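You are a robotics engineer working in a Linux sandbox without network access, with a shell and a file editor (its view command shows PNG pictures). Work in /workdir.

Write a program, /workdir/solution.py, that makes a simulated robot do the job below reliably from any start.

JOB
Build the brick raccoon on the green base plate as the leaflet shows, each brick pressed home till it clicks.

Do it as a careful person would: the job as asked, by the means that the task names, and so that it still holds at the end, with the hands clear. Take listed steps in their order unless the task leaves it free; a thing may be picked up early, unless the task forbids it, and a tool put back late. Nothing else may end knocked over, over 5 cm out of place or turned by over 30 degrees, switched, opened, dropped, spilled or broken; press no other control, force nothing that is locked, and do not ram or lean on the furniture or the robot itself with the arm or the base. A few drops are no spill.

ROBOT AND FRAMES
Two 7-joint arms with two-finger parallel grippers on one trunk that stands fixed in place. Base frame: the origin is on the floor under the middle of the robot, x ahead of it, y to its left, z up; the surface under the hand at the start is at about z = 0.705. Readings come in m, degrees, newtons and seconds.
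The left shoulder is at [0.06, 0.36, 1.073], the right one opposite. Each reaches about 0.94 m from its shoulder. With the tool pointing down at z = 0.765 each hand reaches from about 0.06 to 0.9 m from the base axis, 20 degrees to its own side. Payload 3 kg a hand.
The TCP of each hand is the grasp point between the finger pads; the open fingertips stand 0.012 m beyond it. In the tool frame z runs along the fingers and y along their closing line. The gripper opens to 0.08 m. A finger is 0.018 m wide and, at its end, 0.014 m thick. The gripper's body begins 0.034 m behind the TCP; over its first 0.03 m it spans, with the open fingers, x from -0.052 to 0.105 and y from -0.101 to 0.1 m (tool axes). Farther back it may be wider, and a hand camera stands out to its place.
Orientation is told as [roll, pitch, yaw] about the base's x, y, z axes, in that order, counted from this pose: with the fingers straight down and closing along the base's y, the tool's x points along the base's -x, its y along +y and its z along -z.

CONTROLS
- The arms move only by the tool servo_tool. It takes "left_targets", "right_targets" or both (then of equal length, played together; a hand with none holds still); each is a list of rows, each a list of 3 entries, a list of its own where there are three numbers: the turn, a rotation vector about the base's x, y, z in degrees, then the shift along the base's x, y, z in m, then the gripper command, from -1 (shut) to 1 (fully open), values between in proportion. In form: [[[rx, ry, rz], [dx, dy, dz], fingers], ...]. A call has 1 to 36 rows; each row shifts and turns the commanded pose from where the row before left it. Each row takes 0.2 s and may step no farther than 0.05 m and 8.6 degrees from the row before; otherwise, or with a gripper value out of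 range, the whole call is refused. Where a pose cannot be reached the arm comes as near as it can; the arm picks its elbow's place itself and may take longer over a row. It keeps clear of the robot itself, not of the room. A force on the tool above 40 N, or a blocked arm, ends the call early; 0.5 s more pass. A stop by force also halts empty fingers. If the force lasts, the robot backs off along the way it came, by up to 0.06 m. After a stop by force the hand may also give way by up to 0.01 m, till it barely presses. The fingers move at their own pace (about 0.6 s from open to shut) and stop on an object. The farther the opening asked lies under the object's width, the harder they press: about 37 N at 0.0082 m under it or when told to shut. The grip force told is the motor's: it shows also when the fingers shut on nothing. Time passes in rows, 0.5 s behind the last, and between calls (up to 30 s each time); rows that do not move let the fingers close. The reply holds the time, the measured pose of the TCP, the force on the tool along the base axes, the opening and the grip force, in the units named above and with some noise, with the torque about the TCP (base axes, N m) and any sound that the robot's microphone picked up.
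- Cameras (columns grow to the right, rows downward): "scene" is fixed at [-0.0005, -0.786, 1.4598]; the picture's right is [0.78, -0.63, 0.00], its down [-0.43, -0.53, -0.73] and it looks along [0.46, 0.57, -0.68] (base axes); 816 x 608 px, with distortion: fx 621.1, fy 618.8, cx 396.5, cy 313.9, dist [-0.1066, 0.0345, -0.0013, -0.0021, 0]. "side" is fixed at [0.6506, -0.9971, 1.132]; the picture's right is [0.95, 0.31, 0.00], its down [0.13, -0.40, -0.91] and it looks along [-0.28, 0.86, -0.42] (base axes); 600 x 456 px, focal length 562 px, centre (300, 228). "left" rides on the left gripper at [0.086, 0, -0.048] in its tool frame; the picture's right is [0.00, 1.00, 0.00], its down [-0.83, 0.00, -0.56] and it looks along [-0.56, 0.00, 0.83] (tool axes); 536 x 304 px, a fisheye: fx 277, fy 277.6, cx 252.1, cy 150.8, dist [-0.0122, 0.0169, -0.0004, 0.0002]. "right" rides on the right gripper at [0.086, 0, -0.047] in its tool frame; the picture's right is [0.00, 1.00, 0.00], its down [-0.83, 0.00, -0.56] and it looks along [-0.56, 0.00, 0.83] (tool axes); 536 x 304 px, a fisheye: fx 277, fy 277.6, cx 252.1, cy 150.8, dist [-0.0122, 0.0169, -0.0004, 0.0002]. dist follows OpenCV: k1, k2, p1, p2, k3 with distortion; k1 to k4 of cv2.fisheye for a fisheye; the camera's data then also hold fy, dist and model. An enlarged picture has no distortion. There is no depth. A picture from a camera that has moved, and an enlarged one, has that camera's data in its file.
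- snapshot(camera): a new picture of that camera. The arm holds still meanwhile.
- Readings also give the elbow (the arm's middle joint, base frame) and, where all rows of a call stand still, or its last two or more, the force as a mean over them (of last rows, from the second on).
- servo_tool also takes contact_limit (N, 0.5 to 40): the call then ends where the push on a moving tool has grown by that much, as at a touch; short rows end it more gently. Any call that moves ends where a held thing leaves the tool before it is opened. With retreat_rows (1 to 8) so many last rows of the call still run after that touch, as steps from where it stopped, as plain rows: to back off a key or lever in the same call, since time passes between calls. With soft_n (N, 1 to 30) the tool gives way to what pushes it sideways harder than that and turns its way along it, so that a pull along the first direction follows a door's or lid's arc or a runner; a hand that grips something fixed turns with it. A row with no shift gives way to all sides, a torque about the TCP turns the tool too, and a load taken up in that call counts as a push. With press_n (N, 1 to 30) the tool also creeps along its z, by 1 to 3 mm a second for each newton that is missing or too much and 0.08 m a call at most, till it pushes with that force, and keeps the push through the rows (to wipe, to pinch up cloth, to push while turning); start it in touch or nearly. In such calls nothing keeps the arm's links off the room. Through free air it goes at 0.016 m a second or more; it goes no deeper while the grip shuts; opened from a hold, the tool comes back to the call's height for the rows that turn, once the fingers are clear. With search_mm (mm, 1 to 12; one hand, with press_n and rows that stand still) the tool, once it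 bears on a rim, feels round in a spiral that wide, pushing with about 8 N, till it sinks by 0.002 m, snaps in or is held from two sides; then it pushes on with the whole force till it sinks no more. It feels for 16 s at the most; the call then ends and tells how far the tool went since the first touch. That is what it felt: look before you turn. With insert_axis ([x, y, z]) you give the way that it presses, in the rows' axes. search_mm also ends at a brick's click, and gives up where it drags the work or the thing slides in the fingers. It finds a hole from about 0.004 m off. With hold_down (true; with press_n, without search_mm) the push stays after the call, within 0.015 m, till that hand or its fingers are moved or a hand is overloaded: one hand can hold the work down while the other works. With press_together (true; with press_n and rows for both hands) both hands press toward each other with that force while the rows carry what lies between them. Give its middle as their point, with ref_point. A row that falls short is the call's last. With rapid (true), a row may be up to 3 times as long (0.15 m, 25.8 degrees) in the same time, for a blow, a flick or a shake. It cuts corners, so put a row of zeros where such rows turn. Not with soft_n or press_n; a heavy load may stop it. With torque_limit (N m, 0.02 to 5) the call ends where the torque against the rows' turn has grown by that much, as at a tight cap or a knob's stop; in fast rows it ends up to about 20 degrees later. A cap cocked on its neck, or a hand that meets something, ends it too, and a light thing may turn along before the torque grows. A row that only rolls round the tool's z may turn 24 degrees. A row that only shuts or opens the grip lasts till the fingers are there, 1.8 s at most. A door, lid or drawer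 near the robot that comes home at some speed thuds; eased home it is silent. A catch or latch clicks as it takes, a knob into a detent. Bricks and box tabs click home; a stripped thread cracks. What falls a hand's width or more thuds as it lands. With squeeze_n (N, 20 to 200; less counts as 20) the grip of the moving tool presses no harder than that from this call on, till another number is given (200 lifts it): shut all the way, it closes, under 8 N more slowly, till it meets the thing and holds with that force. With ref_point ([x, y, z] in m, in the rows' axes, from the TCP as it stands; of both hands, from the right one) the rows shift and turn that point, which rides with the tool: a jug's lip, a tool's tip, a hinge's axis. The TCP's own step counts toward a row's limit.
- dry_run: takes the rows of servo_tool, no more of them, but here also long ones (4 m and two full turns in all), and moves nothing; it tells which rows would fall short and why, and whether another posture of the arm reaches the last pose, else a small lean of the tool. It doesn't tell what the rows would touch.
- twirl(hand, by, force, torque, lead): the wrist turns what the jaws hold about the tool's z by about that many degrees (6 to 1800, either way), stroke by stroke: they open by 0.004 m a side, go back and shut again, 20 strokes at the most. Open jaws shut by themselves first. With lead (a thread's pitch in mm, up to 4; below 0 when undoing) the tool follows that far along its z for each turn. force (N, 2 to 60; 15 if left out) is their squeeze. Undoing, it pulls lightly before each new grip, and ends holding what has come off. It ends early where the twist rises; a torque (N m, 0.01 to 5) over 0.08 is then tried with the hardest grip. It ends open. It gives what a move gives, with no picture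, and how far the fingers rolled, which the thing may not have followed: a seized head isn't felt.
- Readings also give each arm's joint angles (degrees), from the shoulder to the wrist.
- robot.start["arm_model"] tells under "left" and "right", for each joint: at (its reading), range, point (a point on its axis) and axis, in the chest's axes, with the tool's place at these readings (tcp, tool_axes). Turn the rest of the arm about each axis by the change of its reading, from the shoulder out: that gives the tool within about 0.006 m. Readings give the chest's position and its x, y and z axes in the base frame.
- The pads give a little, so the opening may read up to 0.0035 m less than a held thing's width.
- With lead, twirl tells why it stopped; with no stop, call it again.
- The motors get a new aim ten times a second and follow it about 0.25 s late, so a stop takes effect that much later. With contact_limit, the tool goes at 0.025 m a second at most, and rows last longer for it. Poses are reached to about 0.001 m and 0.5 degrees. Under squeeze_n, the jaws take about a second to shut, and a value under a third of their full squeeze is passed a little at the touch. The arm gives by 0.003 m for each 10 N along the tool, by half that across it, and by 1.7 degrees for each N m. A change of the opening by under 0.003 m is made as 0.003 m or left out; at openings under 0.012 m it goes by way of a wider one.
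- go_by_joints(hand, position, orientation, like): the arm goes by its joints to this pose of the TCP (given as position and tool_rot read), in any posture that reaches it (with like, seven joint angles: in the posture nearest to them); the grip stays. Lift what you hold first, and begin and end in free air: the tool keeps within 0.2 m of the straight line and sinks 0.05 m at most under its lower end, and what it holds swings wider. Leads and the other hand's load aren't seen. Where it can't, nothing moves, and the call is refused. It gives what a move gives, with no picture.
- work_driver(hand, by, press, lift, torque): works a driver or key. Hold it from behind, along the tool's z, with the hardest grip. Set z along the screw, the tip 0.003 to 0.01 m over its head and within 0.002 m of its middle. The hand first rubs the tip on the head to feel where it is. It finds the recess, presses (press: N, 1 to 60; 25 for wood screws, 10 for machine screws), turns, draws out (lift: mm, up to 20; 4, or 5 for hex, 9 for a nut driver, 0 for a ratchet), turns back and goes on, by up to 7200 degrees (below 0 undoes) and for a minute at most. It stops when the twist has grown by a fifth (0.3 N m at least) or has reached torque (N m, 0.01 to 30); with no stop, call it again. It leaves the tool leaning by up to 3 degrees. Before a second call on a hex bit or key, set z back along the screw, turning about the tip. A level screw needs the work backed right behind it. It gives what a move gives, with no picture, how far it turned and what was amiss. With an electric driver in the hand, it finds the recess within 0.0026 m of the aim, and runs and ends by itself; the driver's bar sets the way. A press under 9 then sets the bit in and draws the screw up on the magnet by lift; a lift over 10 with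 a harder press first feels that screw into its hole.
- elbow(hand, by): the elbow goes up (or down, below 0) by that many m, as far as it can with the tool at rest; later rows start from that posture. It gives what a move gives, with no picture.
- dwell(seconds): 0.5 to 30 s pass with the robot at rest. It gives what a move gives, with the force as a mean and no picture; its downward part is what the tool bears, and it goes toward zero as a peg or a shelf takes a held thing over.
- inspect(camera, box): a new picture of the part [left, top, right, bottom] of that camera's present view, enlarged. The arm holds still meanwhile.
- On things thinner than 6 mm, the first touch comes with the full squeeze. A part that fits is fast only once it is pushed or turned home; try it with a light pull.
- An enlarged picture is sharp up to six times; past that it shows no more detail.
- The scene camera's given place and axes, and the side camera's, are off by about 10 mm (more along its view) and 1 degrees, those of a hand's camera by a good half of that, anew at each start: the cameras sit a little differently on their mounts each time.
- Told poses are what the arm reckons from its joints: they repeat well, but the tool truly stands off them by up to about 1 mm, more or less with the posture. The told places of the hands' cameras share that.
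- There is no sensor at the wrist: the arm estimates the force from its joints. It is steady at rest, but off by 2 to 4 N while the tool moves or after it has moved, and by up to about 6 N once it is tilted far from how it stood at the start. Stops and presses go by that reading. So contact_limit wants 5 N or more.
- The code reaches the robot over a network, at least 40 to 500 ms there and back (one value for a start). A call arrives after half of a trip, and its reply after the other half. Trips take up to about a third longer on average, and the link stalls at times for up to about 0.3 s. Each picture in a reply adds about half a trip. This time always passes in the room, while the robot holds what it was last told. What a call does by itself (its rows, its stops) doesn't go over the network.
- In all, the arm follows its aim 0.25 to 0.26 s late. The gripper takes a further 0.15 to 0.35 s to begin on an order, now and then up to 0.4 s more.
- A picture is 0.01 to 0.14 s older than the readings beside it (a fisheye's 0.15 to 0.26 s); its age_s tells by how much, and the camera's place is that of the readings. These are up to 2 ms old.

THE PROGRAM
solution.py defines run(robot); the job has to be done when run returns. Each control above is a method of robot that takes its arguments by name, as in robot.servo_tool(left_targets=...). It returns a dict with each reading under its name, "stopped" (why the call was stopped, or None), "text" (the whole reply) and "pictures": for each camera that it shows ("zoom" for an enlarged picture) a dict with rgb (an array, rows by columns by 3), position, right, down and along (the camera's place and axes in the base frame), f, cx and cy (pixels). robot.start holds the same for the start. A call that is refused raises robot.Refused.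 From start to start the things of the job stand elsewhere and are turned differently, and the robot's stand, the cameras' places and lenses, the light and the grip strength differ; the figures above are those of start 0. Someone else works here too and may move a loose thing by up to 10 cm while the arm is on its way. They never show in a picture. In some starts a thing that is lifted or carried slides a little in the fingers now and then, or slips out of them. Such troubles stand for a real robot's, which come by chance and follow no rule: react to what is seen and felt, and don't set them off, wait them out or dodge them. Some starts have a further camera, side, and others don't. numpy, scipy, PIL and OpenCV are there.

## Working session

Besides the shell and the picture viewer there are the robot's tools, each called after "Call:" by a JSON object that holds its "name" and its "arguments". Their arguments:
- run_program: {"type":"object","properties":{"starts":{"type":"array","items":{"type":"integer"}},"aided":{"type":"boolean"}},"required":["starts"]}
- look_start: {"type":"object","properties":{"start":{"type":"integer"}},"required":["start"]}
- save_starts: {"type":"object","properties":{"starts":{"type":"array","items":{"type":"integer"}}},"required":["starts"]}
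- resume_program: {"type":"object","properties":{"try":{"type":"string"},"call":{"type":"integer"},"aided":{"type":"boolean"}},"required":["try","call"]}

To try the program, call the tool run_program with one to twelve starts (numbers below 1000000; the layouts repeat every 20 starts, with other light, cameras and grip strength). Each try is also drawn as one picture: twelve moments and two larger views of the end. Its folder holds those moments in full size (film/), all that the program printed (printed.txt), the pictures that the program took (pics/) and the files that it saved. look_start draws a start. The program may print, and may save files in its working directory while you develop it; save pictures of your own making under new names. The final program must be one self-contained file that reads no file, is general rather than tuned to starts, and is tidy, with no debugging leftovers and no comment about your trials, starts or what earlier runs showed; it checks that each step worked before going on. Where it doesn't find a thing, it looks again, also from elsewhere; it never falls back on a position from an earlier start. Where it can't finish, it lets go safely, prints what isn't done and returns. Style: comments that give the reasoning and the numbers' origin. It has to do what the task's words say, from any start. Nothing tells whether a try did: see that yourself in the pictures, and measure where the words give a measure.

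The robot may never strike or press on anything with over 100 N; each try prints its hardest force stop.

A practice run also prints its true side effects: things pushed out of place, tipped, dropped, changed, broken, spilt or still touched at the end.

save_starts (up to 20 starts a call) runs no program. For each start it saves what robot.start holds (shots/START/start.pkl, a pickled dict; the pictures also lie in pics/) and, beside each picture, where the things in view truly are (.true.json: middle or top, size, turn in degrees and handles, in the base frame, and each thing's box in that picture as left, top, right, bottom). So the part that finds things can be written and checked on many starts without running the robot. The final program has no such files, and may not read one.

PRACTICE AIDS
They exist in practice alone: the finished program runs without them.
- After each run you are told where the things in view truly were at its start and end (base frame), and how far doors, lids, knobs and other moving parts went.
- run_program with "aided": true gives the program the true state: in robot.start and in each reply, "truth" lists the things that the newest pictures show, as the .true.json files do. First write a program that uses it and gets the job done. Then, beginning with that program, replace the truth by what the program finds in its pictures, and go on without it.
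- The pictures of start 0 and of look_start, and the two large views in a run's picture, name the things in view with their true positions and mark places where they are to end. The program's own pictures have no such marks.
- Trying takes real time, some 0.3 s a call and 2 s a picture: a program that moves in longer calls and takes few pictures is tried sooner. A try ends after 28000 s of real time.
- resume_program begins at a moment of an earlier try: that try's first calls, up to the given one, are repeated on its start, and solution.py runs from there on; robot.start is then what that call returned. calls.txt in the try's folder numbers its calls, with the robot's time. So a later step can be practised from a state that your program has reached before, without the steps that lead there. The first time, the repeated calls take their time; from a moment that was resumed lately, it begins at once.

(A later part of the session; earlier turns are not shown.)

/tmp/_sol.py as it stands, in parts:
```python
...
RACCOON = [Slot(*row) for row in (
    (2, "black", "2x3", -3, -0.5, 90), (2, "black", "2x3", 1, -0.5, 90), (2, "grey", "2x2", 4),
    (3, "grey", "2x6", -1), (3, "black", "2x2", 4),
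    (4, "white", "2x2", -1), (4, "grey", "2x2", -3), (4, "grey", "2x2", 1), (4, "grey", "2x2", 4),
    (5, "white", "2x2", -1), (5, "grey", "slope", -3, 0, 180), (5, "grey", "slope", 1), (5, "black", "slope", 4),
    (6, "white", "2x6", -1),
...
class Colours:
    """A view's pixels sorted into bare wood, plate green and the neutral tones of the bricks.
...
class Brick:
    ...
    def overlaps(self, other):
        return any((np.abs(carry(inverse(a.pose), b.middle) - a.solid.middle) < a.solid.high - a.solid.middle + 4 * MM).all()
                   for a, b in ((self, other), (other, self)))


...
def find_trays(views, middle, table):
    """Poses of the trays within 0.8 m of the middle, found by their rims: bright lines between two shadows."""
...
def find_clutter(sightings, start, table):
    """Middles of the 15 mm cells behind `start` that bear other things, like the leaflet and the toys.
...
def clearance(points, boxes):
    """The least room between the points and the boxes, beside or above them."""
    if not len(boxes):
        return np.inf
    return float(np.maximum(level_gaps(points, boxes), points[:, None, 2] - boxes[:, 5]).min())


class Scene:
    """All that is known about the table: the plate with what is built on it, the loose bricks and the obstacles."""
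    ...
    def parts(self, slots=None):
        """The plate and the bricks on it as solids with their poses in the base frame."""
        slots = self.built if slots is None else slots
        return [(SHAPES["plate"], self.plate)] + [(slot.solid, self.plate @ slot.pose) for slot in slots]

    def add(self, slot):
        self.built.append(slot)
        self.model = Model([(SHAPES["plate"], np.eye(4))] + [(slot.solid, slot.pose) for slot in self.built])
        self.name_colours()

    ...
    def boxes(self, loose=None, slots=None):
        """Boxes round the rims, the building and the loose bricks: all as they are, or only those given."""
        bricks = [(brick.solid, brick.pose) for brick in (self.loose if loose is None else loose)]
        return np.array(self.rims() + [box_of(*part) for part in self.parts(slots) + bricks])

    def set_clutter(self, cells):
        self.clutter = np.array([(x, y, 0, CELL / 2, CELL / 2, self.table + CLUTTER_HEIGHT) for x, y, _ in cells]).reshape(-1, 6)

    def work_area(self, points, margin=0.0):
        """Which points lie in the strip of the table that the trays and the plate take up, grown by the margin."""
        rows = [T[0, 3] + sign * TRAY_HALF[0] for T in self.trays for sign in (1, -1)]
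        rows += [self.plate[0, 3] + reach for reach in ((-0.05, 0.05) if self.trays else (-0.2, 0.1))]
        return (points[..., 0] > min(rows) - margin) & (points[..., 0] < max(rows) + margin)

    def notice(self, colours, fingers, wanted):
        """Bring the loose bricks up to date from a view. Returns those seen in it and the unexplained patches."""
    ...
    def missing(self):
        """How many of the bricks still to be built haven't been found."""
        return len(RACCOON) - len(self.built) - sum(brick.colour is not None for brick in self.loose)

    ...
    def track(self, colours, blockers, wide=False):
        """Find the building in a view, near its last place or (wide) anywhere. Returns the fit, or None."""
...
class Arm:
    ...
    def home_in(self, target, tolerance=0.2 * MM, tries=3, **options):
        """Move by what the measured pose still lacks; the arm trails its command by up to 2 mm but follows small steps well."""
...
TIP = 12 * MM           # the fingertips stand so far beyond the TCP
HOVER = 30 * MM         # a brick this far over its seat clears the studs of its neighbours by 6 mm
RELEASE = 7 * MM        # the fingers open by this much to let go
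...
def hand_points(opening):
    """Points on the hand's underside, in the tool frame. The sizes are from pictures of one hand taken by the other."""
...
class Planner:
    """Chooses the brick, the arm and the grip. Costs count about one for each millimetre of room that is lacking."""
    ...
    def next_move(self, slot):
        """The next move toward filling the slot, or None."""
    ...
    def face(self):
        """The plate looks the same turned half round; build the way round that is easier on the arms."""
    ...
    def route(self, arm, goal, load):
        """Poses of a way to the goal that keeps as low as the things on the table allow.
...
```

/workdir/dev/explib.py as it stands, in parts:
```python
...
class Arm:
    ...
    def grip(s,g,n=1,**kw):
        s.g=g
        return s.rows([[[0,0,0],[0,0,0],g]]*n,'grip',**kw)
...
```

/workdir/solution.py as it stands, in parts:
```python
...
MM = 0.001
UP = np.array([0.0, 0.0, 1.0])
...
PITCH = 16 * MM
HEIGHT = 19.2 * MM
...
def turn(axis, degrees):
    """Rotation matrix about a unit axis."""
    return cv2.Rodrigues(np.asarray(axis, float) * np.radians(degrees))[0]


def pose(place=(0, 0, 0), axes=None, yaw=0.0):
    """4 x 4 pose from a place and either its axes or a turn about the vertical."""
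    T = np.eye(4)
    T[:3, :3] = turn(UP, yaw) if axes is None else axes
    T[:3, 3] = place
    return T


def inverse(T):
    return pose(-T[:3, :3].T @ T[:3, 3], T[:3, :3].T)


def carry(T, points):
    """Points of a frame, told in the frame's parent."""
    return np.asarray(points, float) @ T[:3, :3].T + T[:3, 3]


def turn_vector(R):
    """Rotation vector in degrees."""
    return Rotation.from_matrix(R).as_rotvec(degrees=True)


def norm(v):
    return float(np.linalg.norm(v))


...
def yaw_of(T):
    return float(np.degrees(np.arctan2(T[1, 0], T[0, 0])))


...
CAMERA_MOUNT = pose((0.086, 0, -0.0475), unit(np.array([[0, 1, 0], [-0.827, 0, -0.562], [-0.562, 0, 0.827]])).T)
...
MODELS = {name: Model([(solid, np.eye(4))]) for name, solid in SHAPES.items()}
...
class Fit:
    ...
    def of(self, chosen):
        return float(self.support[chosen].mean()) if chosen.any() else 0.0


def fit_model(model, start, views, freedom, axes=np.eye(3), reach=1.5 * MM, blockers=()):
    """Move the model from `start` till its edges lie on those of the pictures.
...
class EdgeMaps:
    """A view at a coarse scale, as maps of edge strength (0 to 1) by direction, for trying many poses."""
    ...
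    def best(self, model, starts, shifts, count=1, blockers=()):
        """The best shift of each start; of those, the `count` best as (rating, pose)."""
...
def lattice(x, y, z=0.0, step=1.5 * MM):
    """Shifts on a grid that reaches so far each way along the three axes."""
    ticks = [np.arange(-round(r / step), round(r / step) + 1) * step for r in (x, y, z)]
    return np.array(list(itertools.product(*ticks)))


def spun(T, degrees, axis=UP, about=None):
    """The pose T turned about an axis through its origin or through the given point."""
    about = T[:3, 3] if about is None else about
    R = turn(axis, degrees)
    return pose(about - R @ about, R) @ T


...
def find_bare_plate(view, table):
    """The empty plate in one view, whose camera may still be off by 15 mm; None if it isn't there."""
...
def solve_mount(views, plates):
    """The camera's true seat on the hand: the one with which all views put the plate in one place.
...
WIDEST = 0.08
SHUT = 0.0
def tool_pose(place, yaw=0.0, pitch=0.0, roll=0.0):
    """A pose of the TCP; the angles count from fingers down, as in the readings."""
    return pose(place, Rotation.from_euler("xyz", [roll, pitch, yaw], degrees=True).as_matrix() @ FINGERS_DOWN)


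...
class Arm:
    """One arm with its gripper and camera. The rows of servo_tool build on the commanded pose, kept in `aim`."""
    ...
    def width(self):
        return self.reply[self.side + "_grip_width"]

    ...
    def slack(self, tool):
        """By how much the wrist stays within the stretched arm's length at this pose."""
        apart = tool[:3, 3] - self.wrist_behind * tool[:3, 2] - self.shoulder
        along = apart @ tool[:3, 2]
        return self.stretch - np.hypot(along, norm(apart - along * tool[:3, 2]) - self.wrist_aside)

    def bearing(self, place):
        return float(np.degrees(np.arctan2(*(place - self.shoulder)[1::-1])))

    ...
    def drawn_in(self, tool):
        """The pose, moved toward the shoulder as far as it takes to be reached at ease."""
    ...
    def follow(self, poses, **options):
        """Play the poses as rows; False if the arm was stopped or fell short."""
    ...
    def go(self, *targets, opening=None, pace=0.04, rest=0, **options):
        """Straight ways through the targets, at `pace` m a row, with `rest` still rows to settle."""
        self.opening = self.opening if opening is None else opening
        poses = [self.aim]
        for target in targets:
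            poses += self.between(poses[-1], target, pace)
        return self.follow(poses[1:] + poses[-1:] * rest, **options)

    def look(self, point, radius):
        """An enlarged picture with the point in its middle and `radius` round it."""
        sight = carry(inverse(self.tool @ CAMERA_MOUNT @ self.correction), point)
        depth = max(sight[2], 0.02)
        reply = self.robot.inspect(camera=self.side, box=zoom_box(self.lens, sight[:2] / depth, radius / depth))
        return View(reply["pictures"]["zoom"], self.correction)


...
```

```bash
cd /workdir && cat > src/60_build.py <<'EOF'


class Stuck(Exception):
    """The job can't go on."""


def held_pose(view, arm, shape, expected, blockers):
    """Fit of the brick in the fingers. It can have slid along the pads and turned about the closing line only."""
    model, axes = MODELS[shape], arm.tool[:3, :3]
    starts = [spun(expected, a, axes[:, 1], arm.tool[:3, 3]) for a in (0, -4, 4, -8, 8, -13, 13, -19, 19, -26, 26)]
    found = EdgeMaps(view, arm.tool[:3, 3], 0.45 * MM).best(model, starts, lattice(12 * MM, 0, 10 * MM, MM) @ axes.T, 3, blockers)
    fits = [fit_model(model, start, [view], [3 * MM, 0.7 * MM, 3 * MM, 0.4, 3, 0.5], axes, blockers=blockers)
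            for start in [expected] + [T for _, T in found]]
    # On a long brick, a fit one stud off is nearly as good; the grip as it was last seen has the benefit of the doubt.
    return max(fits, key=lambda fit: fit.quality - 5 * norm(fit.pose[:3, 3] - expected[:3, 3]))


class Builder:
    """Does the job: looks the table over, then fetches and presses brick after brick."""

    def __init__(self, robot):
        self.robot = robot
        self.arms = [Arm(robot, "left"), Arm(robot, "right")]
        self.active = None
        self.scene = self.planner = None
        self.held = None        # the brick in the active hand, with its pose in the tool frame
        self.fresh = []         # the bricks seen from close by since anything was last touched

    # Moving about

    def park(self, arm):
        rest = tool_pose((0.42, arm.sign * 0.5, 1.05))
        if self.planner:
            arm.follow(self.planner.route(arm, rest, np.zeros((0, 3))))
        else:
            arm.go(rest)

    def use(self, arm):
        """Only one arm is over the work at a time."""
        if self.active not in (None, arm):
            self.park(self.active)
        self.active = arm

    def travel(self, arm, goal, opening=None, rest=1):
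        self.use(arm)
        arm.opening = arm.opening if opening is None else opening
        load = carry(self.held.pose, self.held.solid.hull) if self.held else np.zeros((0, 3))
        return arm.follow(self.planner.route(arm, goal, load) + [goal] * rest)

    def rise(self, arm, by):
        return arm.go(pose(by * UP) @ arm.aim, pace=0.025)

    # Looking

    def overlook(self, arm, point, radius=0.23):
        """A view from 0.36 m above. With the hand pitched by 20 degrees, the camera looks nearly straight down."""
        goal = arm.drawn_in(tool_pose((point[0] + 0.02, point[1], self.scene.table + 0.305), 0, 20))
        self.travel(arm, goal, None if self.held else WIDEST, rest=2)
        return Colours(arm.look(np.append(point[:2], self.scene.table), radius))

    def find_plate(self):
        """A first place for the plate, from the left hand sweeping the middle of the table."""
        arm, table = self.arms[0], 0.705
        self.active = arm
        for x, y in ((0.62, 0.0), (0.55, 0.0), (0.62, 0.2), (0.6, -0.15), (0.42, 0.0)):
            arm.go(arm.drawn_in(tool_pose((x - 0.12, y + 0.1, 1.03), 0, 5)), rest=2)
            fit = find_bare_plate(arm.look(np.array([x, y, table]), 0.27), table)
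            if fit:
                return pose(np.append(fit.pose[:2, 3], table), yaw=yaw_of(fit.pose))
        raise Stuck("the green plate was not found")

    def calibrate(self, arm):
        """Find how the arm's camera sits on its hand, from four slanted views of the bare plate."""
        for _ in range(3):
            plate, views, plates = self.scene.plate[:3, 3], [], []
            for yaw, pitch, roll in ((0, 0, 20), (-45, 12, 0), (0, 0, -20), (45, -12, 0)):
                tool = tool_pose((0, 0, 0), arm.bearing(plate) / 2 + yaw, pitch, roll)
                camera = tool @ CAMERA_MOUNT
                self.travel(arm, arm.drawn_in(pose(plate - 0.23 * camera[:3, 2] - camera[:3, 3]) @ tool), rest=2)
                view = arm.look(plate, 0.115)
                fit = find_bare_plate(view, self.scene.table)
                if fit:
                    views.append(view)
                    plates.append(fit.pose)
            if len(views) == 4:
                correction, found, miss = solve_mount(views, plates)
                if miss < 0.6 * MM:
                    arm.correction, self.scene.plate = correction, found
                    return found[2, 3]
            # The views disagree: the plate may have been moved meanwhile.
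            fit = find_bare_plate(self.overlook(arm, plate).view, self.scene.table)
            if fit:
                self.scene.plate = pose(np.append(fit.pose[:2, 3], self.scene.table), yaw=yaw_of(fit.pose))
        raise Stuck(f"the {arm.side} camera could not be calibrated on the plate")

    def survey(self):
        """Calibrate the cameras and find the plate, the trays, the bricks and what else stands on the table."""
        self.park(self.arms[1])
        scene = self.scene = Scene(self.find_plate())
        self.planner = Planner(scene, self.arms)
        levels, above, behind = [], [], []
        for arm in self.arms:
            levels.append(self.calibrate(arm))
            plate = scene.plate[:3, 3]
            for y in (0.09, 0.3, 0.51):
                above.append((self.overlook(arm, plate + [-0.09, arm.sign * y, 0]), arm.fingers()))
            self.travel(arm, arm.drawn_in(tool_pose((plate[0] + 0.02, plate[1] + arm.sign * 0.25, 1.05))), rest=2)
            behind.append((Colours(arm.look(plate + [0.15, arm.sign * 0.25, 0], 0.33)), arm.fingers()))
        scene.table = scene.plate[2, 3] = np.mean(levels)
        scene.trays = find_trays([colours for colours, _ in above], plate - [0.05, 0, 0], scene.table)
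        for colours, fingers in above:
            scene.notice(colours, fingers, lambda points: scene.work_area(points, 0.045))
        known = scene.parts() + [(brick.solid, brick.pose) for brick in scene.loose]
        scene.set_clutter(find_clutter([(colours, known + fingers) for colours, fingers in above + behind],
                                       plate * [1, 0, 1], scene.table))
        self.planner.face()
        if scene.missing():
            self.search()

    def arm_for(self, point):
        """The arm that is at work if it can look down on the point, or else the one on that side."""
        over = tool_pose((point[0], point[1], self.scene.table + 0.2))
        if self.active and self.active.slack(over) > 0.02 and self.active.sign * point[1] > -0.2:
            return self.active
        return self.arms[int(point[1] < 0)]

    def search(self, around=None):
        """Look for the missing bricks: first around a point, then all over the table."""
        scene = self.scene
        rows = [np.mean([T[0, 3] for T in scene.trays] or [scene.plate[0, 3]]) + x for x in (-0.06, 0.06)]
        points = [np.array([x, y, scene.table]) for x in rows for y in (0.0, 0.28, 0.55, -0.28, -0.55)]
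        if around is not None:
            points = [around] + sorted(points, key=lambda point: norm(point - around))
        for point in points:
            arm = self.arm_for(point)
            colours = self.overlook(arm, point, 0.2)
            if norm((point - scene.plate[:3, 3])[:2]) < 0.15:
                scene.track(colours, arm.fingers()) or scene.track(colours, arm.fingers(), wide=True)
            scene.notice(colours, arm.fingers(), lambda points: scene.work_area(points, 0.07))
            if not scene.missing():
                return

    def examine(self, move):
        """Look at the move's brick and its neighbours from 0.1 m above, with the hand turned as it will grip."""
        arm, brick, scene = move.arm, move.brick, self.scene
        over = pose(0.09 * UP) @ brick.pose @ move.grip.pose
        points = carry(over, hand_points(WIDEST))
        while clearance(points, scene.boxes()) < 0.01:
            over, points = pose(0.01 * UP) @ over, points + 0.01 * UP
        self.travel(arm, over, move.opening, rest=2)
        colours = Colours(arm.look(brick.middle, brick.solid.high[0] + 0.065))
        seen, _ = scene.notice(colours, arm.fingers(), lambda points: np.linalg.norm(points - brick.middle, axis=-1) < 0.075)
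        self.fresh += seen
        if not any(other.overlaps(brick) for other in seen):
            if brick in scene.loose:
                scene.loose.remove(brick)
            self.search(brick.middle)

    def find_building(self, arm):
        """Find the plate again after it was moved."""
        plate = self.scene.plate[:3, 3]
        for shift in ((-0.03, 0, 0), (-0.08, 0.08, 0), (0.03, -0.08, 0)):
            colours = self.overlook(arm, plate + shift, 0.2)
            if self.scene.track(colours, self.in_the_way(arm), wide=True):
                return
        raise Stuck("the plate was not found again")

    def in_the_way(self, arm):
        return arm.fingers() + ([(self.held.solid, arm.tool @ self.held.pose)] if self.held else [])

    # Handling

    def holding(self, move):
        """The pads give, so the opening reads up to 3.5 mm less than the brick's width."""
        return -4 * MM < move.arm.width - move.grip.width < 1.5 * MM

    def pick(self, move):
        arm, brick = move.arm, move.brick
        tool = pose(brick.pose[:3, 3], yaw=yaw_of(brick.pose)) @ move.grip.pose
        above = pose((brick.pose[2, 3] + 0.033 + TIP - tool[2, 3]) * UP) @ tool
        self.travel(arm, above, move.opening, rest=2)
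        self.fresh = []
        if not (arm.home_in(above, 0.5 * MM, 2) and arm.home_in(tool, 0.5 * MM, 1, contact_limit=9)):
            self.rise(arm, 0.04)
            return False
        arm.go(arm.aim, opening=SHUT, rest=1)
        if not self.holding(move):
            arm.go(arm.aim, opening=move.opening, rest=1)
            self.rise(arm, 0.04)
            return False
        self.scene.loose.remove(brick)
        brick.pose = inverse(move.grip.pose)
        self.held = brick
        return True

    def let_go(self, move):
        arm = move.arm
        arm.go(arm.aim, opening=move.grip.width + RELEASE, rest=1)
        self.held = None

    def lost(self, move):
        """The brick has slipped out; it will lie somewhere below."""
        self.held = None
        move.arm.opening = WIDEST
        self.search(move.arm.tool[:3, 3])

    def sight(self, arm):
        """A view that takes in the held brick and what is under it: all from 12 to 66 degrees off the tool's axis."""
        return Colours(arm.look(carry(arm.tool, (0.01, 0, 0.045)), 0.06))

    def measure_grip(self, arm, view):
        """Update the held brick's pose in the fingers; False if it can't be made out."""
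        fit = held_pose(view, arm, self.held.shape, arm.tool @ self.held.pose, arm.fingers())
        if fit.quality > 0.5:
            self.held.pose = inverse(arm.tool) @ fit.pose
        return fit.quality > 0.5

    def set_down(self, move):
        arm, brick = move.arm, self.held
        self.travel(arm, pose(0.035 * UP) @ move.goal @ move.grip.pose, rest=2)
        if not self.holding(move):
            return self.lost(move)
        self.measure_grip(arm, self.sight(arm).view)
        tool = move.goal @ inverse(brick.pose)
        arm.home_in(pose(0.4 * MM * UP) @ tool, 0.5 * MM, 2, contact_limit=8)
        self.let_go(move)
        self.rise(arm, 0.03)
        brick.pose, brick.quality = move.goal, 0.0
        self.scene.loose.append(brick)

    def place(self, move):
        """Bring the held brick to its slot and press it home."""
        arm, slot, scene = move.arm, move.slot, self.scene
        seat = inverse(scene.plate) @ move.goal
        for attempt in range(5):
            self.travel(arm, pose(HOVER * UP) @ scene.plate @ seat @ inverse(self.held.pose), rest=2)
            if not self.holding(move):
                return self.lost(move)
            colours = self.sight(arm)
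            if not self.measure_grip(arm, colours.view):
                continue
            fit = scene.track(colours, self.in_the_way(arm))
            if not fit:
                self.find_building(arm)
                continue
            tool = fit.pose @ seat @ inverse(self.held.pose)
            if norm(tool[:3, 3] + HOVER * UP - arm.tool[:3, 3]) < 4 * MM:
                break
        else:
            raise Stuck(f"could not line up for {slot}")
        beside = [other for other in scene.built if other.step == slot.step and abs(other.pose[0, 3] - slot.pose[0, 3]) < 2.5 * PITCH]
        if beside:
            away = np.sign(slot.pose[0, 3] - beside[0].pose[0, 3]) * 0.8 * MM * scene.plate[:3, 0]
            arm.home_in(pose(away + (HEIGHT + 3 * MM) * UP) @ tool, tries=2)
            arm.home_in(pose(away + (HEIGHT - 4 * MM) * UP) @ tool, tries=1, contact_limit=8)
        arm.home_in(pose(6.5 * MM * UP) @ tool, contact_limit=8)
        clicked = self.press(arm, tool)
        self.let_go(move)
        self.rise(arm, 0.03)
        if not clicked:
            raise Stuck(f"no click for {slot}")
        scene.add(slot)
        scene.track(self.sight(arm), arm.fingers())
        return True

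    def press(self, arm, tool):
        arm.follow([arm.aim] * 3, press_n=30, search_mm=2)
        arm.aim = arm.tool
        return "heard: click" in arm.reply["text"]

    def fill(self, slot):
        for _ in range(20):
            move = self.planner.next_move(slot)
            if move is None:
                raise Stuck(f"no brick within reach for {slot}")
            if move.brick not in self.fresh:
                self.examine(move)
            elif self.pick(move):
                if not move.slot:
                    self.set_down(move)
                elif self.place(move):
                    return
        raise Stuck(f"too many tries for {slot}")


def run(robot):
    builder = Builder(robot)
    try:
        builder.survey()
        for slot in RACCOON:
            builder.fill(slot)
    except Stuck as reason:
        print("Not done:", reason)
    builder.park(builder.active)
EOF
cat > dev/dbg.py <<'EOF'


# ---- development only
import pickle,time,traceback
np.set_printoptions(precision=4,suppress=True,linewidth=200)
_LOG=open('log.txt','w'); _N=[0,0.0]; _REC=[]
def log(*a):
    print('[%d %.0fs]'%tuple(_N),*a,file=_LOG,flush=True)
def _p(T): return '(%.4f %.4f %.4f y%.1f)'%(*T[:3,3],yaw_of(T))
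def _extra(r): return ' | '.join(l for l in r['text'].split('\n') if not l.startswith(('left_','right_','chest','time','left joints','right joints','picture','truth')) and l.strip())[:420]
class Spy:
    def __init__(s,robot): s.r=robot; s.start=robot.start; s.Refused=robot.Refused
    def __getattr__(s,name):
        def call(**k):
            r=getattr(s.r,name)(**k); _N[0]+=1; _N[1]=r.get('time',0)
            if name=='servo_tool':
                side='left' if 'left_targets' in k else 'right'; o={a:b for a,b in k.items() if 'targets' not in a}; e=_extra(r)
                if e or 'press_n' in o: log('  servo',side,len(k[side+'_targets']),o,'pos',r[side+'_position'],'F',r[side+'_ft_force'],'w',r[side+'_grip_width'],e)
            return r
        return call
def _wrap(cls,name,after):
    f=getattr(cls,name) if cls else globals()[name]
    def g(*a,**k):
        t=time.process_time(); r=f(*a,**k); after(r,time.process_time()-t,*a,**k); return r
    if cls: setattr(cls,name,g)
    else: globals()[name]=g
def _rel(T): return '%s mm rot %s'%((T[:3,3]*1000).round(2),turn_vector(T[:3,:3]).round(2))
_wrap(Builder,'calibrate',lambda r,t,s,arm: log('cal',arm.side,_rel(arm.correction),_p(s.scene.plate)))
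_wrap(Builder,'survey',lambda r,t,s: log('survey',len(s.scene.loose),'missing',s.scene.missing(),'trays',[_p(T) for T in s.scene.trays],'plate',_p(s.scene.plate),'cpu %.0f'%t))
_wrap(Planner,'next_move',lambda m,t,s,slot: log('PLAN',slot,'->',m and (m.arm.side,m.brick.colour,m.brick.shape,_p(m.brick.pose),'grip',(m.grip.pose[:3,3]*1000).round(1).tolist(),'open %.0f'%(m.opening*1000),'cost %.1f'%m.cost,'slot' if m.slot else 'SHIFT '+_p(m.goal)),'cpu %.1f'%t))
_wrap(Scene,'notice',lambda r,t,s,*a: log('  notice',[(b.colour,b.shape,round(b.quality,2),round(b.shades[0],2))+(() if b.upright else ('TIPPED',)) for b in r[0]],'patches',len(r[1]),'missing',s.missing(),'cpu %.1f'%t))
_wrap(Scene,'track',lambda f,t,s,*a,**k: log('  track',k,f and ('q %.2f'%f.quality,_p(f.pose),'tilt',turn_vector(f.pose[:3,:3]@turn(UP,-yaw_of(f.pose)))[:2].round(2).tolist(),'last %.2f'%f.of(f.part==len(s.built))),'cpu %.1f'%t))
_wrap(None,'held_pose',lambda f,t,view,arm,shape,exp,bl: log('  held q %.2f'%f.quality,_rel(inverse(arm.tool)@f.pose@inverse(exp)@arm.tool),'cpu %.1f'%t))
_wrap(Builder,'pick',lambda r,t,s,m: log('  pick',r,'w',m.arm.width))
_wrap(Builder,'press',lambda r,t,s,arm,tool,*a,**k: log('  press',r,'end-seat (tool axes)',_rel(inverse(tool)@arm.tool)))
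_wrap(Builder,'lost',lambda r,t,s,*a: log('LOST handled'))
_run=run
def run(robot):
    try: _run(Spy(robot))
    except Exception:
        log(traceback.format_exc()); print(traceback.format_exc()[-600:])
EOF
cat > mk.sh <<'EOF'
#!/bin/bash
cd /workdir; cat src/*.py "$@" > solution.py; python -c "import ast;ast.parse(open('solution.py').read())" && wc -l solution.py
EOF
chmod +x mk.sh; ./mk.sh dev/dbg.py
```

```text
1547 solution.py
```

Call:
{"name": "run_program", "arguments": {"starts": [2], "aided": true}}

```text
start 2: the program ran to its end; ended at 150 s after 52 calls; force stops 0; side effects: none; picture: runs/013_start2/film.png
truly, at the start (base frame, m): green base plate middle [0.581, -0.023, 0.71], turned -100.0 degrees; black two-by-three brick middle [0.582, -0.302, 0.722], turned -177.0 degrees; black two-by-three brick middle [0.475, -0.088, 0.717], turned 176.0 degrees; grey two-by-two brick middle [0.529, 0.271, 0.722], turned 87.0 degrees; grey two-by-six brick middle [0.461, -0.214, 0.722], turned 89.0 degrees; black two-by-two brick middle [0.433, 0.484, 0.717], turned 154.0 degrees; grey two-by-two brick middle [0.413, 0.069, 0.717], turned 54.0 degrees; white two-by-two brick middle [0.455, -0.314, 0.722], turned 27.0 degrees; grey two-by-two brick middle [0.605, -0.192, 0.722], turned 39.0 degrees; grey two-by-two brick middle [0.388, -0.037, 0.717], turned 89.0 degrees; grey two-by-two sloped brick middle [0.579, 0.409, 0.722], turned -22.0 degrees; white two-by-two brick middle [0.527, 0.21, 0.722], turned 89.0 degrees; grey two-by-two sloped brick middle [0.476, -0.478, 0.717], turned -108.0 degrees; black two-by-two sloped brick middle [0.523, -0.309, 0.722], turned 94.0 degrees; white two-by-six brick middle [0.592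, 0.241, 0.722], turned -89.0 degrees; black two-by-two brick middle [0.576, -0.42, 0.722], turned 0.0 degrees
truly, at the end (base frame, m): green base plate middle [0.582, -0.025, 0.71], turned -101.0 degrees; black two-by-three brick middle [0.582, -0.302, 0.722], turned -177.0 degrees; black two-by-three brick middle [0.583, 0.024, 0.725], turned -11.0 degrees; grey two-by-two brick middle [0.529, 0.271, 0.722], turned 87.0 degrees; grey two-by-six brick middle [0.461, -0.214, 0.722], turned 89.0 degrees; black two-by-two brick middle [0.433, 0.484, 0.717], turned 154.0 degrees; grey two-by-two brick middle [0.413, 0.069, 0.717], turned 54.0 degrees; white two-by-two brick middle [0.455, -0.314, 0.722], turned 27.0 degrees; grey two-by-two brick middle [0.605, -0.192, 0.722], turned 39.0 degrees; grey two-by-two brick middle [0.388, -0.037, 0.717], turned 89.0 degrees; grey two-by-two sloped brick middle [0.579, 0.409, 0.722], turned -22.0 degrees; white two-by-two brick middle [0.527, 0.21, 0.722], turned 89.0 degrees; grey two-by-two sloped brick middle [0.476, -0.478, 0.717], turned -108.0 degrees; black two-by-two sloped brick middle [0.523, -0.309, 0.722], turned 94.0 degrees; white two-by-six brick middle [0.592, 0.241, 0.722], turned -89.0 degrees; black two-by-two brick middle [0.576, -0.42, 0.722], turned 0.0 degrees
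Not done: no click for step 2: black 2x3 at stud -3
```

```bash
cd /workdir; cat runs/013_start2/log.txt | cut -c1-700; wc -l src/*
```

```text
[11 0s] cal left [1.73 4.39 7.59] mm rot [0.44 0.09 0.05] (0.5813 -0.0229 0.7048 y80.2)
[28 0s] cal right [ -0.31  -3.53 -18.89] mm rot [-0.02  0.64  0.12] (0.5811 -0.0226 0.7049 y80.1)
[36 0s]   notice [('white', '2x2', 0.89, 1.23), ('black', '2x3', 0.85, 0.36), ('white', '2x6', 0.84, 1.21), ('grey', '2x2', 0.83, 0.83), ('grey', '2x2', 0.8, 0.71), ('grey', '2x2', 0.75, 0.75)] patches 1 missing 14 cpu 4.4
[36 0s]   notice [('white', '2x2', 0.89, 1.22), ('white', '2x6', 0.86, 1.2), ('black', 'slope', 0.83, 0.22), ('black', 'slope', 0.78, 0.28), ('grey', '2x2', 0.74, 0.71), ('grey', 'slope', 0.67, 0.7)] patches 3 missing 10 cpu 6.0
[36 0s]   notice [('black', '2x2', 0.88, 0.25), ('grey', '2x6', 0.82, 0.7), ('black', 'slope', 0.78, 0.26), ('grey', 'slope', 0.7, 0.68)] patches 3 missing 8 cpu 7.4
[36 0s]   notice [('black', '2x3', 0.89, 0.26), ('black', '2x3', 0.87, 0.26), ('black', '2x2', 0.85, 0.29), ('grey', '2x6', 0.84, 0.72), ('grey', '2x2', 0.81, 0.73), ('grey', '2x2', 0.8, 0.75), ('grey', '2x2', 0.75, 0.66)] patches 3 missing 4 cpu 7.2
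[36 0s]   notice [('white', '2x2', 0.93, 1.19), ('black', '2x3', 0.92, 0.25), ('black', '2x2', 0.83, 0.24), ('black', '2x2', 0.82, 0.25), ('grey', '2x2', 0.82, 0.69), ('grey', '2x6', 0.81, 0.71), ('grey', 'slope', 0.8, 0.78), ('black', 'slope', 0.8, 0.25)] patches 0 missing 0 cpu 5.5
[36 0s]   notice [('grey', 'slope', 0.93, 0.77), ('black', '2x2', 0.86, 0.21)] patches 4 missing 0 cpu 5.7
[36 0s] survey 20 missing 0 trays ['(0.5446 0.2894 0.7049 y0.0)', '(0.5401 -0.2911 0.7049 y0.0)'] plate (0.5811 -0.0226 0.7049 y-99.9) cpu 47
[36 0s] PLAN step 2: black 2x3 at stud -3 -> ('right', 'black', '2x3', '(0.4745 -0.0886 0.7048 y175.6)', 'grip', [0.0, 0.0, 19.5], 'open 41', 'cost 0.1', 'slot') cpu 0.1
[38 0s]   notice [('black', '2x3', 0.88, 0.27)] patches 1 missing 0 cpu 1.9
[38 0s] PLAN step 2: black 2x3 at stud -3 -> ('right', 'black', '2x3', '(0.4746 -0.0889 0.7045 y175.7)', 'grip', [0.0, 0.0, 19.5], 'open 41', 'cost 0.1', 'slot') cpu 0.1
[43 113s]   pick True w 0.0308
[45 0s]   held q 0.82 [-0.72  0.34  0.25] mm rot [ 0.1   0.33 -0.05] cpu 0.2
[45 0s]   track {} ('q 0.90', '(0.5814 -0.0225 0.7051 y-99.9)', 'tilt', [-0.1, -0.01], 'last 0.90') cpu 0.2
[49 142s]   servo right 3 {'press_n': 30, 'search_mm': 2} pos [0.583, 0.0243, 0.7327] F [1.0, 2.2, 8.9] w 0.0308 the right tool went since the first touch: [0.0011, -0.0026, -0.0013]
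[49 142s]   press False end-seat (tool axes) [-2.23 -1.3  -1.49] mm rot [ 0.01 -0.34  1.12]
  121 src/10_geometry.py
   24 src/12_raccoon.py
  196 src/20_vision.py
  115 src/22_search.py
  162 src/24_bricks.py
   76 src/26_table.py
  147 src/30_scene.py
  151 src/40_arm.py
  220 src/50_plan.py
  294 src/60_build.py
 1506 total
```

```bash
cd /workdir; ls runs; cat dev/e3.py; for r in runs/00[567]_start*; do echo == $r; tail -n 45 $r/printed.txt | cut -c1-260; done; sed -n 44,54p runs/013_start2/calls.txt | cut -c1-250
```

```text
002_start0
003_start0
004_start0
005_start0
006_start0
007_start3
008_start3
009_start0
009_start16
010_start1
010_start2
010_start3
010_start4
010_start5
010_start6
010_start7
010_start8
010_start9
011_start0
011_start10
011_start11
011_start12
011_start13
011_start14
011_start15
011_start16
011_start17
011_start18
011_start19
012_start3
013_start2
def run(robot):
    np.set_printoptions(precision=4,suppress=True)
    A=Arm(robot,'right'); L=Arm(robot,'left')
    T=robot.start['truth']; pl=np.array(T[0]['centre'])
    out=[]
    def shot(a,box):
        p=a.zoom(box); p=dict(p); p['tcp']=a.p.copy(); p['rpy']=a.rpy.copy(); p['hand']=a.h; out.append(p)
    x=pl[0]-0.07
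    for a,sg in ((L,1),(A,-1)):
        a.move([x,sg*0.33,1.03],[0,0,0])
    for a,sg in ((A,-1),(L,1)):
        for y in (0.5,0.28,0.06):
            a.move([x,pl[1]+sg*y,1.0],[0,20,0])
            shot(a,[122,0,382,200])
        a.move([x-0.1,sg*0.45,1.03],[0,0,0])
    pickle.dump((out,T),open('survey.pkl','wb'))
== runs/005_start0
grip t 12.3 [ 0.3429 -0.5402  0.7226] [  0.4   0.2 -41. ] F [0.8, 0.3, 0.7] T [0.03, 0.2, -0.07] w 0.0469 37.3 stop None ["right joints allow a turn about the tool's z of: [170.0, -280.0]"]
up t 14.0 [ 0.3426 -0.5401  0.8004] [ -0.1  -0.4 -41. ] F [0.6, 0.2, -0.9] T [0.02, 0.12, -0.07] w 0.0469 37.2 stop None ["right joints allow a turn about the tool's z of: [160.0, -270.0]"]
carry t 17.5 [ 0.5092 -0.0373  0.8001] [-0.2  0.   6.9] F [1.5, -1.0, -0.2] T [0.12, 0.28, -0.02] w 0.0469 36.2 stop None ["right joints allow a turn about the tool's z of: [130.0, -280.0]"]
low t 19.6 [ 0.51   -0.0379  0.7436] [0.2 0.2 7.4] F [0.3, -0.8, -1.2] T [-0.11, 0.13, 0.15] w 0.0469 37.7 stop None ["right joints allow a turn about the tool's z of: [130.0, -280.0]"]
low t 21.0 [ 0.5097 -0.0393  0.7364] [-0.1  0.   6.7] F [1.9, 0.5, 1.0] T [-0.12, 0.3, 0.14] w 0.0469 37.3 stop None ["right joints allow a turn about the tool's z of: [130.0, -280.0]"]
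still t 22.4 [ 0.5097 -0.039   0.7367] [-0.1  0.   6.8] F [1.7, 0.6, 1.1] T [-0.11, 0.27, 0.13] w 0.0469 37.0 stop None ["right joints allow a turn about the tool's z of: [130.0, -280.0]"]
step t 24.0 [ 0.5098 -0.0389  0.7356] [-0.1  0.   6.8] F [0.2, -0.4, 0.0] T [0.0, 0.17, 0.18] w 0.0469 36.8 stop None ["right joints allow a turn about the tool's z of: [130.0, -280.0]"]
step t 25.5 [ 0.5097 -0.0389  0.7346] [-0.1  0.   6.8] F [0.5, 0.7, 0.8] T [-0.13, 0.21, 0.16] w 0.0469 37.1 stop None ["right joints allow a turn about the tool's z of: [130.0, -280.0]"]
step t 27.1 [ 0.5098 -0.0388  0.7335] [-0.1  0.   6.8] F [1.4, 0.4, 1.3] T [-0.1, 0.29, 0.09] w 0.0469 37.4 stop None ["right joints allow a turn about the tool's z of: [130.0, -280.0]"]
step t 28.6 [ 0.51   -0.0387  0.7326] [-0.1  0.   6.7] F [1.1, 0.3, 2.3] T [-0.13, 0.22, 0.09] w 0.0469 37.1 stop None ["right joints allow a turn about the tool's z of: [130.0, -280.0]"]
step t 30.2 [ 0.51   -0.0387  0.7324] [-0.1  0.   6.7] F [0.7, 0.2, 3.1] T [-0.15, 0.23, 0.09] w 0.0469 36.9 stop None ["right joints allow a turn about the tool's z of: [130.0, -280.0]"]
step t 31.7 [ 0.51   -0.0387  0.7322] [-0.1  0.   6.7] F [0.1, -0.4, 5.4] T [-0.11, 0.25, 0.08] w 0.0469 36.8 stop None ["right joints allow a turn about the tool's z of: [130.0, -280.0]"]
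step t 33.3 [ 0.5101 -0.0386  0.7321] [-0.1  0.   6.7] F [-0.7, -0.8, 8.0] T [-0.18, 0.24, 0.07] w 0.0469 37.0 stop None ["right joints allow a turn about the tool's z of: [130.0, -280.0]"]
step t 34.8 [ 0.51   -0.0386  0.732 ] [-0.1  0.   6.8] F [-1.2, -1.4, 10.4] T [-0.16, 0.27, 0.09] w 0.0469 36.7 stop None ["right joints allow a turn about the tool's z of: [130.0, -280.0]"]
step t 36.4 [ 0.5102 -0.0384  0.7319] [-0.1  0.   6.8] F [-1.9, -1.9, 12.8] T [-0.2, 0.25, 0.09] w 0.0469 37.1 stop None ["right joints allow a turn about the tool's z of: [130.0, -280.0]"]
step t 37.9 [ 0.5105 -0.0382  0.7318] [-0.1 -0.1  6.8] F [-2.5, -1.8, 14.9] T [-0.23, 0.26, 0.1] w 0.0469 37.3 stop None ["right joints allow a turn about the tool's z of: [130.0, -280.0]"]
step t 39.5 [ 0.5105 -0.0382  0.7318] [-0.1 -0.1  6.8] F [-2.5, -1.7, 15.0] T [-0.24, 0.25, 0.1] w 0.0469 36.9 stop None ["right joints allow a turn about the tool's z of: [130.0, -280.0]"]
step t 41.0 [ 0.5105 -0.0382  0.7317] [ 0.  -0.1  6.8] F [-2.5, -1.1, 16.7] T [-0.28, 0.23, 0.06] w 0.0469 36.7 stop None ["right joints allow a turn about the tool's z of: [130.0, -280.0]"]
step t 42.6 [ 0.5105 -0.0381  0.7298] [ 0.  -0.1  6.8] F [-1.7, -1.8, 14.0] T [-0.12, 0.27, 0.08] w 0.0469 37.1 stop None ["right joints allow a turn about the tool's z of: [130.0, -280.0]"]
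step t 44.1 [ 0.5105 -0.0381  0.7297] [ 0.  -0.2  6.8] F [-2.2, -2.1, 15.8] T [-0.17, 0.26, 0.05] w 0.0469 37.4 stop None ["right joints allow a turn about the tool's z of: [130.0, -280.0]"]
time: 44.1
left_position: [0.3502, 0.4502, 1.0494]
left_tool_rot: [0.0, 0.0, -0.1]
left_ft_force: [-0.7, -1.9, 0.1]
left_mean force: [-0.77, -1.98, 0.23]
left_wrist_torque: [0.16, -0.03, 0.0]
left_grip_width: 0.08
left_grasp_force: 0.1
left_joint angles: [-1.9, -46.1, -14.7, 161.3, -11.8, 64.4, -7.2]
left_elbow: [-0.113, 0.3749, 1.3499]
right_position: [0.5105, -0.0381, 0.7297]
right_tool_rot: [0.0, -0.2, 6.8]
right_ft_force: [-2.2, -2.1, 15.8]
right_mean force: [-2.19, -2.17, 15.78]
right_wrist_torque: [-0.17, 0.26, 0.05]
right_grip_width: 0.0469
right_grasp_force: 37.4
right_joint angles: [26.8, 38.5, 7.2, 122.2, -13.5, 20.0, 38.3]
right_elbow: [0.2881, -0.233, 1.2689]
right joints allow a turn about the tool's z of: [130.0, -280.0]
chest position: [-0.0002, -0.0001, 1.0729]
chest axes: [[1.0, 0.0, 0.0003], [0.0, 1.0, 0.0], [-0.0003, 0.0, 1.0]]
grip t 46.3 [ 0.5102 -0.0382  0.7296] [-0.1  0.   6.8] F [2.0, -0.2, 0.0] T [-0.07, 0.32, 0.09] w 0.0799 0.0 stop None ["right joints allow a turn about the tool's z of: [130.0, -280.0]"]
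up t 47.5 [ 0.5095 -0.0389  0.7928] [-0.1 -0.1  6.8] F [2.0, 0.0, -0.8] T [-0.02, 0.22, -0.08] w 0.0799 0.0 stop None ["right joints allow a turn about the tool's z of: [130.0, -280.0]"]
[{'name': 'green base plate', 'centre': [0.494, -0.034, 0.71], 'size': [0.16, 0.096, 0.011], 'yaw': -173.0, 'tilt': 0, 'foot_top_z': [0.705, 0.716]}, {'name': 'black two-by-three brick', 'centre': [0.528, -0.317, 0.722], 'size': [0.048, 0.032, 0.023], 'yaw': -
== runs/006_start0
step t 45.5 [ 0.5107 -0.038   0.729 ] [ 0.1 -0.1  6.8] F [-2.6, -2.2, 16.9] T [-0.11, 0.28, 0.06] w 0.0469 37.5 stop None ['heard: click']
step t 46.8 [ 0.511  -0.0378  0.7289] [ 0.1 -0.1  6.8] F [-1.7, -3.0, 20.5] T [0.4, 0.62, 0.19] w 0.0469 36.8 stop None []
step t 48.0 [ 0.5109 -0.0375  0.7288] [ 0.1 -0.3  6.8] F [2.2, 0.5, -0.2] T [-0.02, 0.25, 0.03] w 0.0469 36.8 stop stopped in row 2 (right hand): the force on the tool passed its limit at 40 N (the readings are from after the stop); the commanded pose is now t
['stopped', 'text', 'time', 'left_position', 'left_tool_rot', 'left_ft_force', 'left_wrist_torque', 'left_grip_width', 'left_grasp_force', 'left_joint angles', 'left_elbow', 'right_position', 'right_tool_rot', 'right_ft_force', 'right_wrist_torque', 'right_gri
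{'name': 'green base plate', 'centre': [0.494, -0.032, 0.71], 'size': [0.16, 0.096, 0.011], 'yaw': -173.0, 'tilt': 0, 'foot_top_z': [0.705, 0.716]} {'name': 'black two-by-three brick', 'centre': [0.51, -0.038, 0.723], 'size': [0.048, 0.032, 0.023], 'yaw': -83.
press t 49.7 [ 0.5125 -0.0366  0.7288] [ 0.1 -0.3  6.8] F [-0.2, -0.3, 0.1] T [0.08, 0.03, 0.01] w 0.0469 36.9 stop stopped in row 4 (right hand): the force on the tool passed its limit at 40 N (the readings are from after the stop); the commanded pose is now 
still t 51.1 [ 0.5127 -0.0365  0.7288] [ 0.1 -0.3  6.8] F [-0.2, 0.2, -0.5] T [0.02, 0.05, 0.0] w 0.0469 37.4 stop None ['stops so far: 2, the hardest at 40 N']
open t 52.5 [ 0.5126 -0.0366  0.7287] [ 0.1 -0.3  6.8] F [-0.2, 0.6, -0.3] T [0.03, 0.09, 0.0] w 0.0638 0.0 stop None ['stops so far: 2, the hardest at 40 N']
up t 53.6 [ 0.5122 -0.0365  0.768 ] [ 0.1 -0.3  6.8] F [1.3, 1.2, -1.8] T [0.07, 0.23, -0.15] w 0.0638 0.1 stop None ['stops so far: 2, the hardest at 40 N']
{'name': 'green base plate', 'centre': [0.495, -0.032, 0.71], 'size': [0.16, 0.096, 0.011], 'yaw': -173.0, 'tilt': 0, 'foot_top_z': [0.705, 0.716]} {'name': 'black two-by-three brick', 'centre': [0.512, -0.038, 0.723], 'size': [0.048, 0.032, 0.023], 'yaw': -83
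== runs/007_start3
 t 1.7 [0.6208 0.3306 1.03  ] [0.  0.1 0. ] F [-0.2, -0.4, 0.1] T [0.07, -0.2, 0.01] w 0.0799 0.0 stop None []
 t 3.0 [ 0.6214 -0.3306  1.0298] [0.1 0.1 0. ] F [0.2, 0.2, 1.9] T [-0.06, 0.42, -0.01] w 0.0799 0.2 stop None []
 t 4.8 [ 0.6209 -0.5156  0.9992] [ 0.  19.9 -0.1] F [-0.9, -0.1, 0.9] T [-0.2, 0.02, 0.44] w 0.0799 0.0 stop None []
 t 7.1 [ 0.6207 -0.2933  1.    ] [-0.2 19.8 -0.2] F [-1.6, 0.3, 0.8] T [-0.07, -0.08, 0.37] w 0.0799 0.1 stop None []
 t 9.3 [ 0.6209 -0.0751  1.0009] [ 0.  20.2  0.3] F [-2.1, -1.8, 1.0] T [-0.06, -0.16, 0.18] w 0.0799 0.0 stop None []
 t 13.1 [ 0.5218 -0.4495  1.03  ] [ 0.1  0.1 -0.1] F [-1.0, 0.5, 1.6] T [0.04, -0.02, 0.16] w 0.0799 0.1 stop None []
 t 14.6 [0.6211 0.4846 1.0003] [-0.3 19.7  0.1] F [1.0, 0.0, 0.3] T [-0.04, -0.17, 0.01] w 0.0799 0.0 stop None []
 t 16.9 [0.6209 0.2652 1.0002] [ 0.3 20.   0.1] F [0.7, 0.2, -1.5] T [-0.12, -0.02, 0.13] w 0.0799 0.1 stop None []
 t 19.1 [0.6213 0.0449 1.0001] [ 0.3 20.   0.1] F [1.1, 0.8, 0.2] T [-0.1, 0.06, 0.04] w 0.0799 0.1 stop None []
 t 22.4 [0.5208 0.4497 1.0292] [-0.3  0.2 -0.4] F [0.5, 0.0, 0.6] T [0.03, -0.07, 0.18] w 0.0799 0.0 stop None []
44 119.7 s servo_tool
45 119.8 s inspect
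46 122.2 s servo_tool
47 123.5 s servo_tool
48 124.7 s servo_tool
49 142.2 s servo_tool
50 144.0 s servo_tool
51 145.1 s servo_tool
52 149.7 s servo_tool
```

```bash
cd /workdir; cat > solution.py <<'EOF'
def show(n,r):
    print(n,r['time'],r['right_position'],r['right_tool_rot'],'F',r['right_ft_force'],'T',r['right_wrist_torque'],r['right_grip_width'],[l[:150] for l in r['text'].split('\n') if not l.startswith(('left','right_','right joints','chest','time'))])
def run(robot):
    show('start',robot.start)
    still=[[0,0,0],[0,0,0],-1]
    for f in (10,15,20,20,25,25,30,30):
        r=robot.servo_tool(right_targets=[still]*3,press_n=f); show(f,r)
        if r['stopped']: break
EOF
```

```text
(no output)
```

Call:
{"name": "resume_program", "arguments": {"try": "013_start2", "call": 48, "aided": true}}

```text
start 2: the program ran to its end; ended at 135 s after 8 calls; force stops 0; side effects: coon is still touched; picture: runs/014_start2/film.png
truly, at the start (base frame, m): green base plate middle [0.581, -0.023, 0.71], turned -100.0 degrees; black two-by-three brick middle [0.582, -0.302, 0.722], turned -177.0 degrees; black two-by-three brick middle [0.475, -0.088, 0.717], turned 176.0 degrees; grey two-by-two brick middle [0.529, 0.271, 0.722], turned 87.0 degrees; grey two-by-six brick middle [0.461, -0.214, 0.722], turned 89.0 degrees; black two-by-two brick middle [0.433, 0.484, 0.717], turned 154.0 degrees; grey two-by-two brick middle [0.413, 0.069, 0.717], turned 54.0 degrees; white two-by-two brick middle [0.455, -0.314, 0.722], turned 27.0 degrees; grey two-by-two brick middle [0.605, -0.192, 0.722], turned 39.0 degrees; grey two-by-two brick middle [0.388, -0.037, 0.717], turned 89.0 degrees; grey two-by-two sloped brick middle [0.579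, 0.409, 0.722], turned -22.0 degrees; white two-by-two brick middle [0.527, 0.21, 0.722], turned 89.0 degrees; grey two-by-two sloped brick middle [0.476, -0.478, 0.717], turned -108.0 degrees; black two-by-two sloped brick middle [0.523, -0.309, 0.722], turned 94.0 degrees; white two-by-six brick middle [0.592, 0.241, 0.722], turned -89.0 degrees; black two-by-two brick middle [0.576, -0.42, 0.722], turned 0.0 degrees
truly, at the end (base frame, m): green base plate middle [0.583, -0.021, 0.71], turned -100.0 degrees; black two-by-three brick middle [0.582, -0.302, 0.722], turned -177.0 degrees; black two-by-three brick middle [0.583, 0.028, 0.723], turned -10.0 degrees; grey two-by-two brick middle [0.529, 0.271, 0.722], turned 87.0 degrees; grey two-by-six brick middle [0.461, -0.214, 0.722], turned 89.0 degrees; black two-by-two brick middle [0.433, 0.484, 0.717], turned 154.0 degrees; grey two-by-two brick middle [0.413, 0.069, 0.717], turned 54.0 degrees; white two-by-two brick middle [0.455, -0.314, 0.722], turned 27.0 degrees; grey two-by-two brick middle [0.605, -0.192, 0.722], turned 39.0 degrees; grey two-by-two brick middle [0.388, -0.037, 0.717], turned 89.0 degrees; grey two-by-two sloped brick middle [0.579, 0.409, 0.722], turned -22.0 degrees; white two-by-two brick middle [0.527, 0.21, 0.722], turned 89.0 degrees; grey two-by-two sloped brick middle [0.476, -0.478, 0.717], turned -108.0 degrees; black two-by-two sloped brick middle [0.523, -0.309, 0.722], turned 94.0 degrees; white two-by-six brick middle [0.592, 0.241, 0.722], turned -89.0 degrees; black two-by-two brick middle [0.576, -0.42, 0.722], turned 0.0 degrees
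start 124.7 [0.5809, 0.0262, 0.7379] [0.1, -0.4, -9.8] F [1.5, 2.5, 0.5] T [-0.12, 0.19, -0.03] 0.0308 []
10 126.0 [0.582, 0.027, 0.7336] [0.1, -0.4, -10.1] F [1.4, 1.8, 8.6] T [-0.04, 0.16, 0.01] 0.0308 []
15 127.3 [0.5821, 0.027, 0.7334] [0.1, -0.4, -10.1] F [-1.2, 0.0, 15.1] T [-0.1, 0.17, 0.02] 0.0308 []
20 128.5 [0.5824, 0.0271, 0.7307] [0.2, -0.4, -10.1] F [-2.5, -0.7, 16.7] T [-0.08, 0.08, 0.02] 0.0308 ['heard: click']
20 129.8 [0.5828, 0.0278, 0.7309] [0.3, -0.4, -10.2] F [-2.5, -1.6, 20.0] T [0.06, 0.02, -0.1] 0.0308 []
25 131.0 [0.583, 0.0279, 0.7308] [0.4, -0.6, -10.3] F [-2.4, -2.7, 24.3] T [0.03, 0.11, 0.08] 0.0308 []
25 132.3 [0.5831, 0.0279, 0.7307] [0.3, -0.6, -10.3] F [-1.8, -2.2, 24.6] T [-0.06, 0.47, 0.05] 0.0308 []
30 133.5 [0.5831, 0.028, 0.7307] [0.3, -0.7, -10.3] F [-5.2, -4.3, 31.2] T [-0.09, 0.18, -0.02] 0.0308 []
30 134.7 [0.5832, 0.028, 0.7307] [0.2, -0.7, -10.3] F [-4.9, -4.0, 31.1] T [-0.24, 0.24, -0.1] 0.0308 []
```

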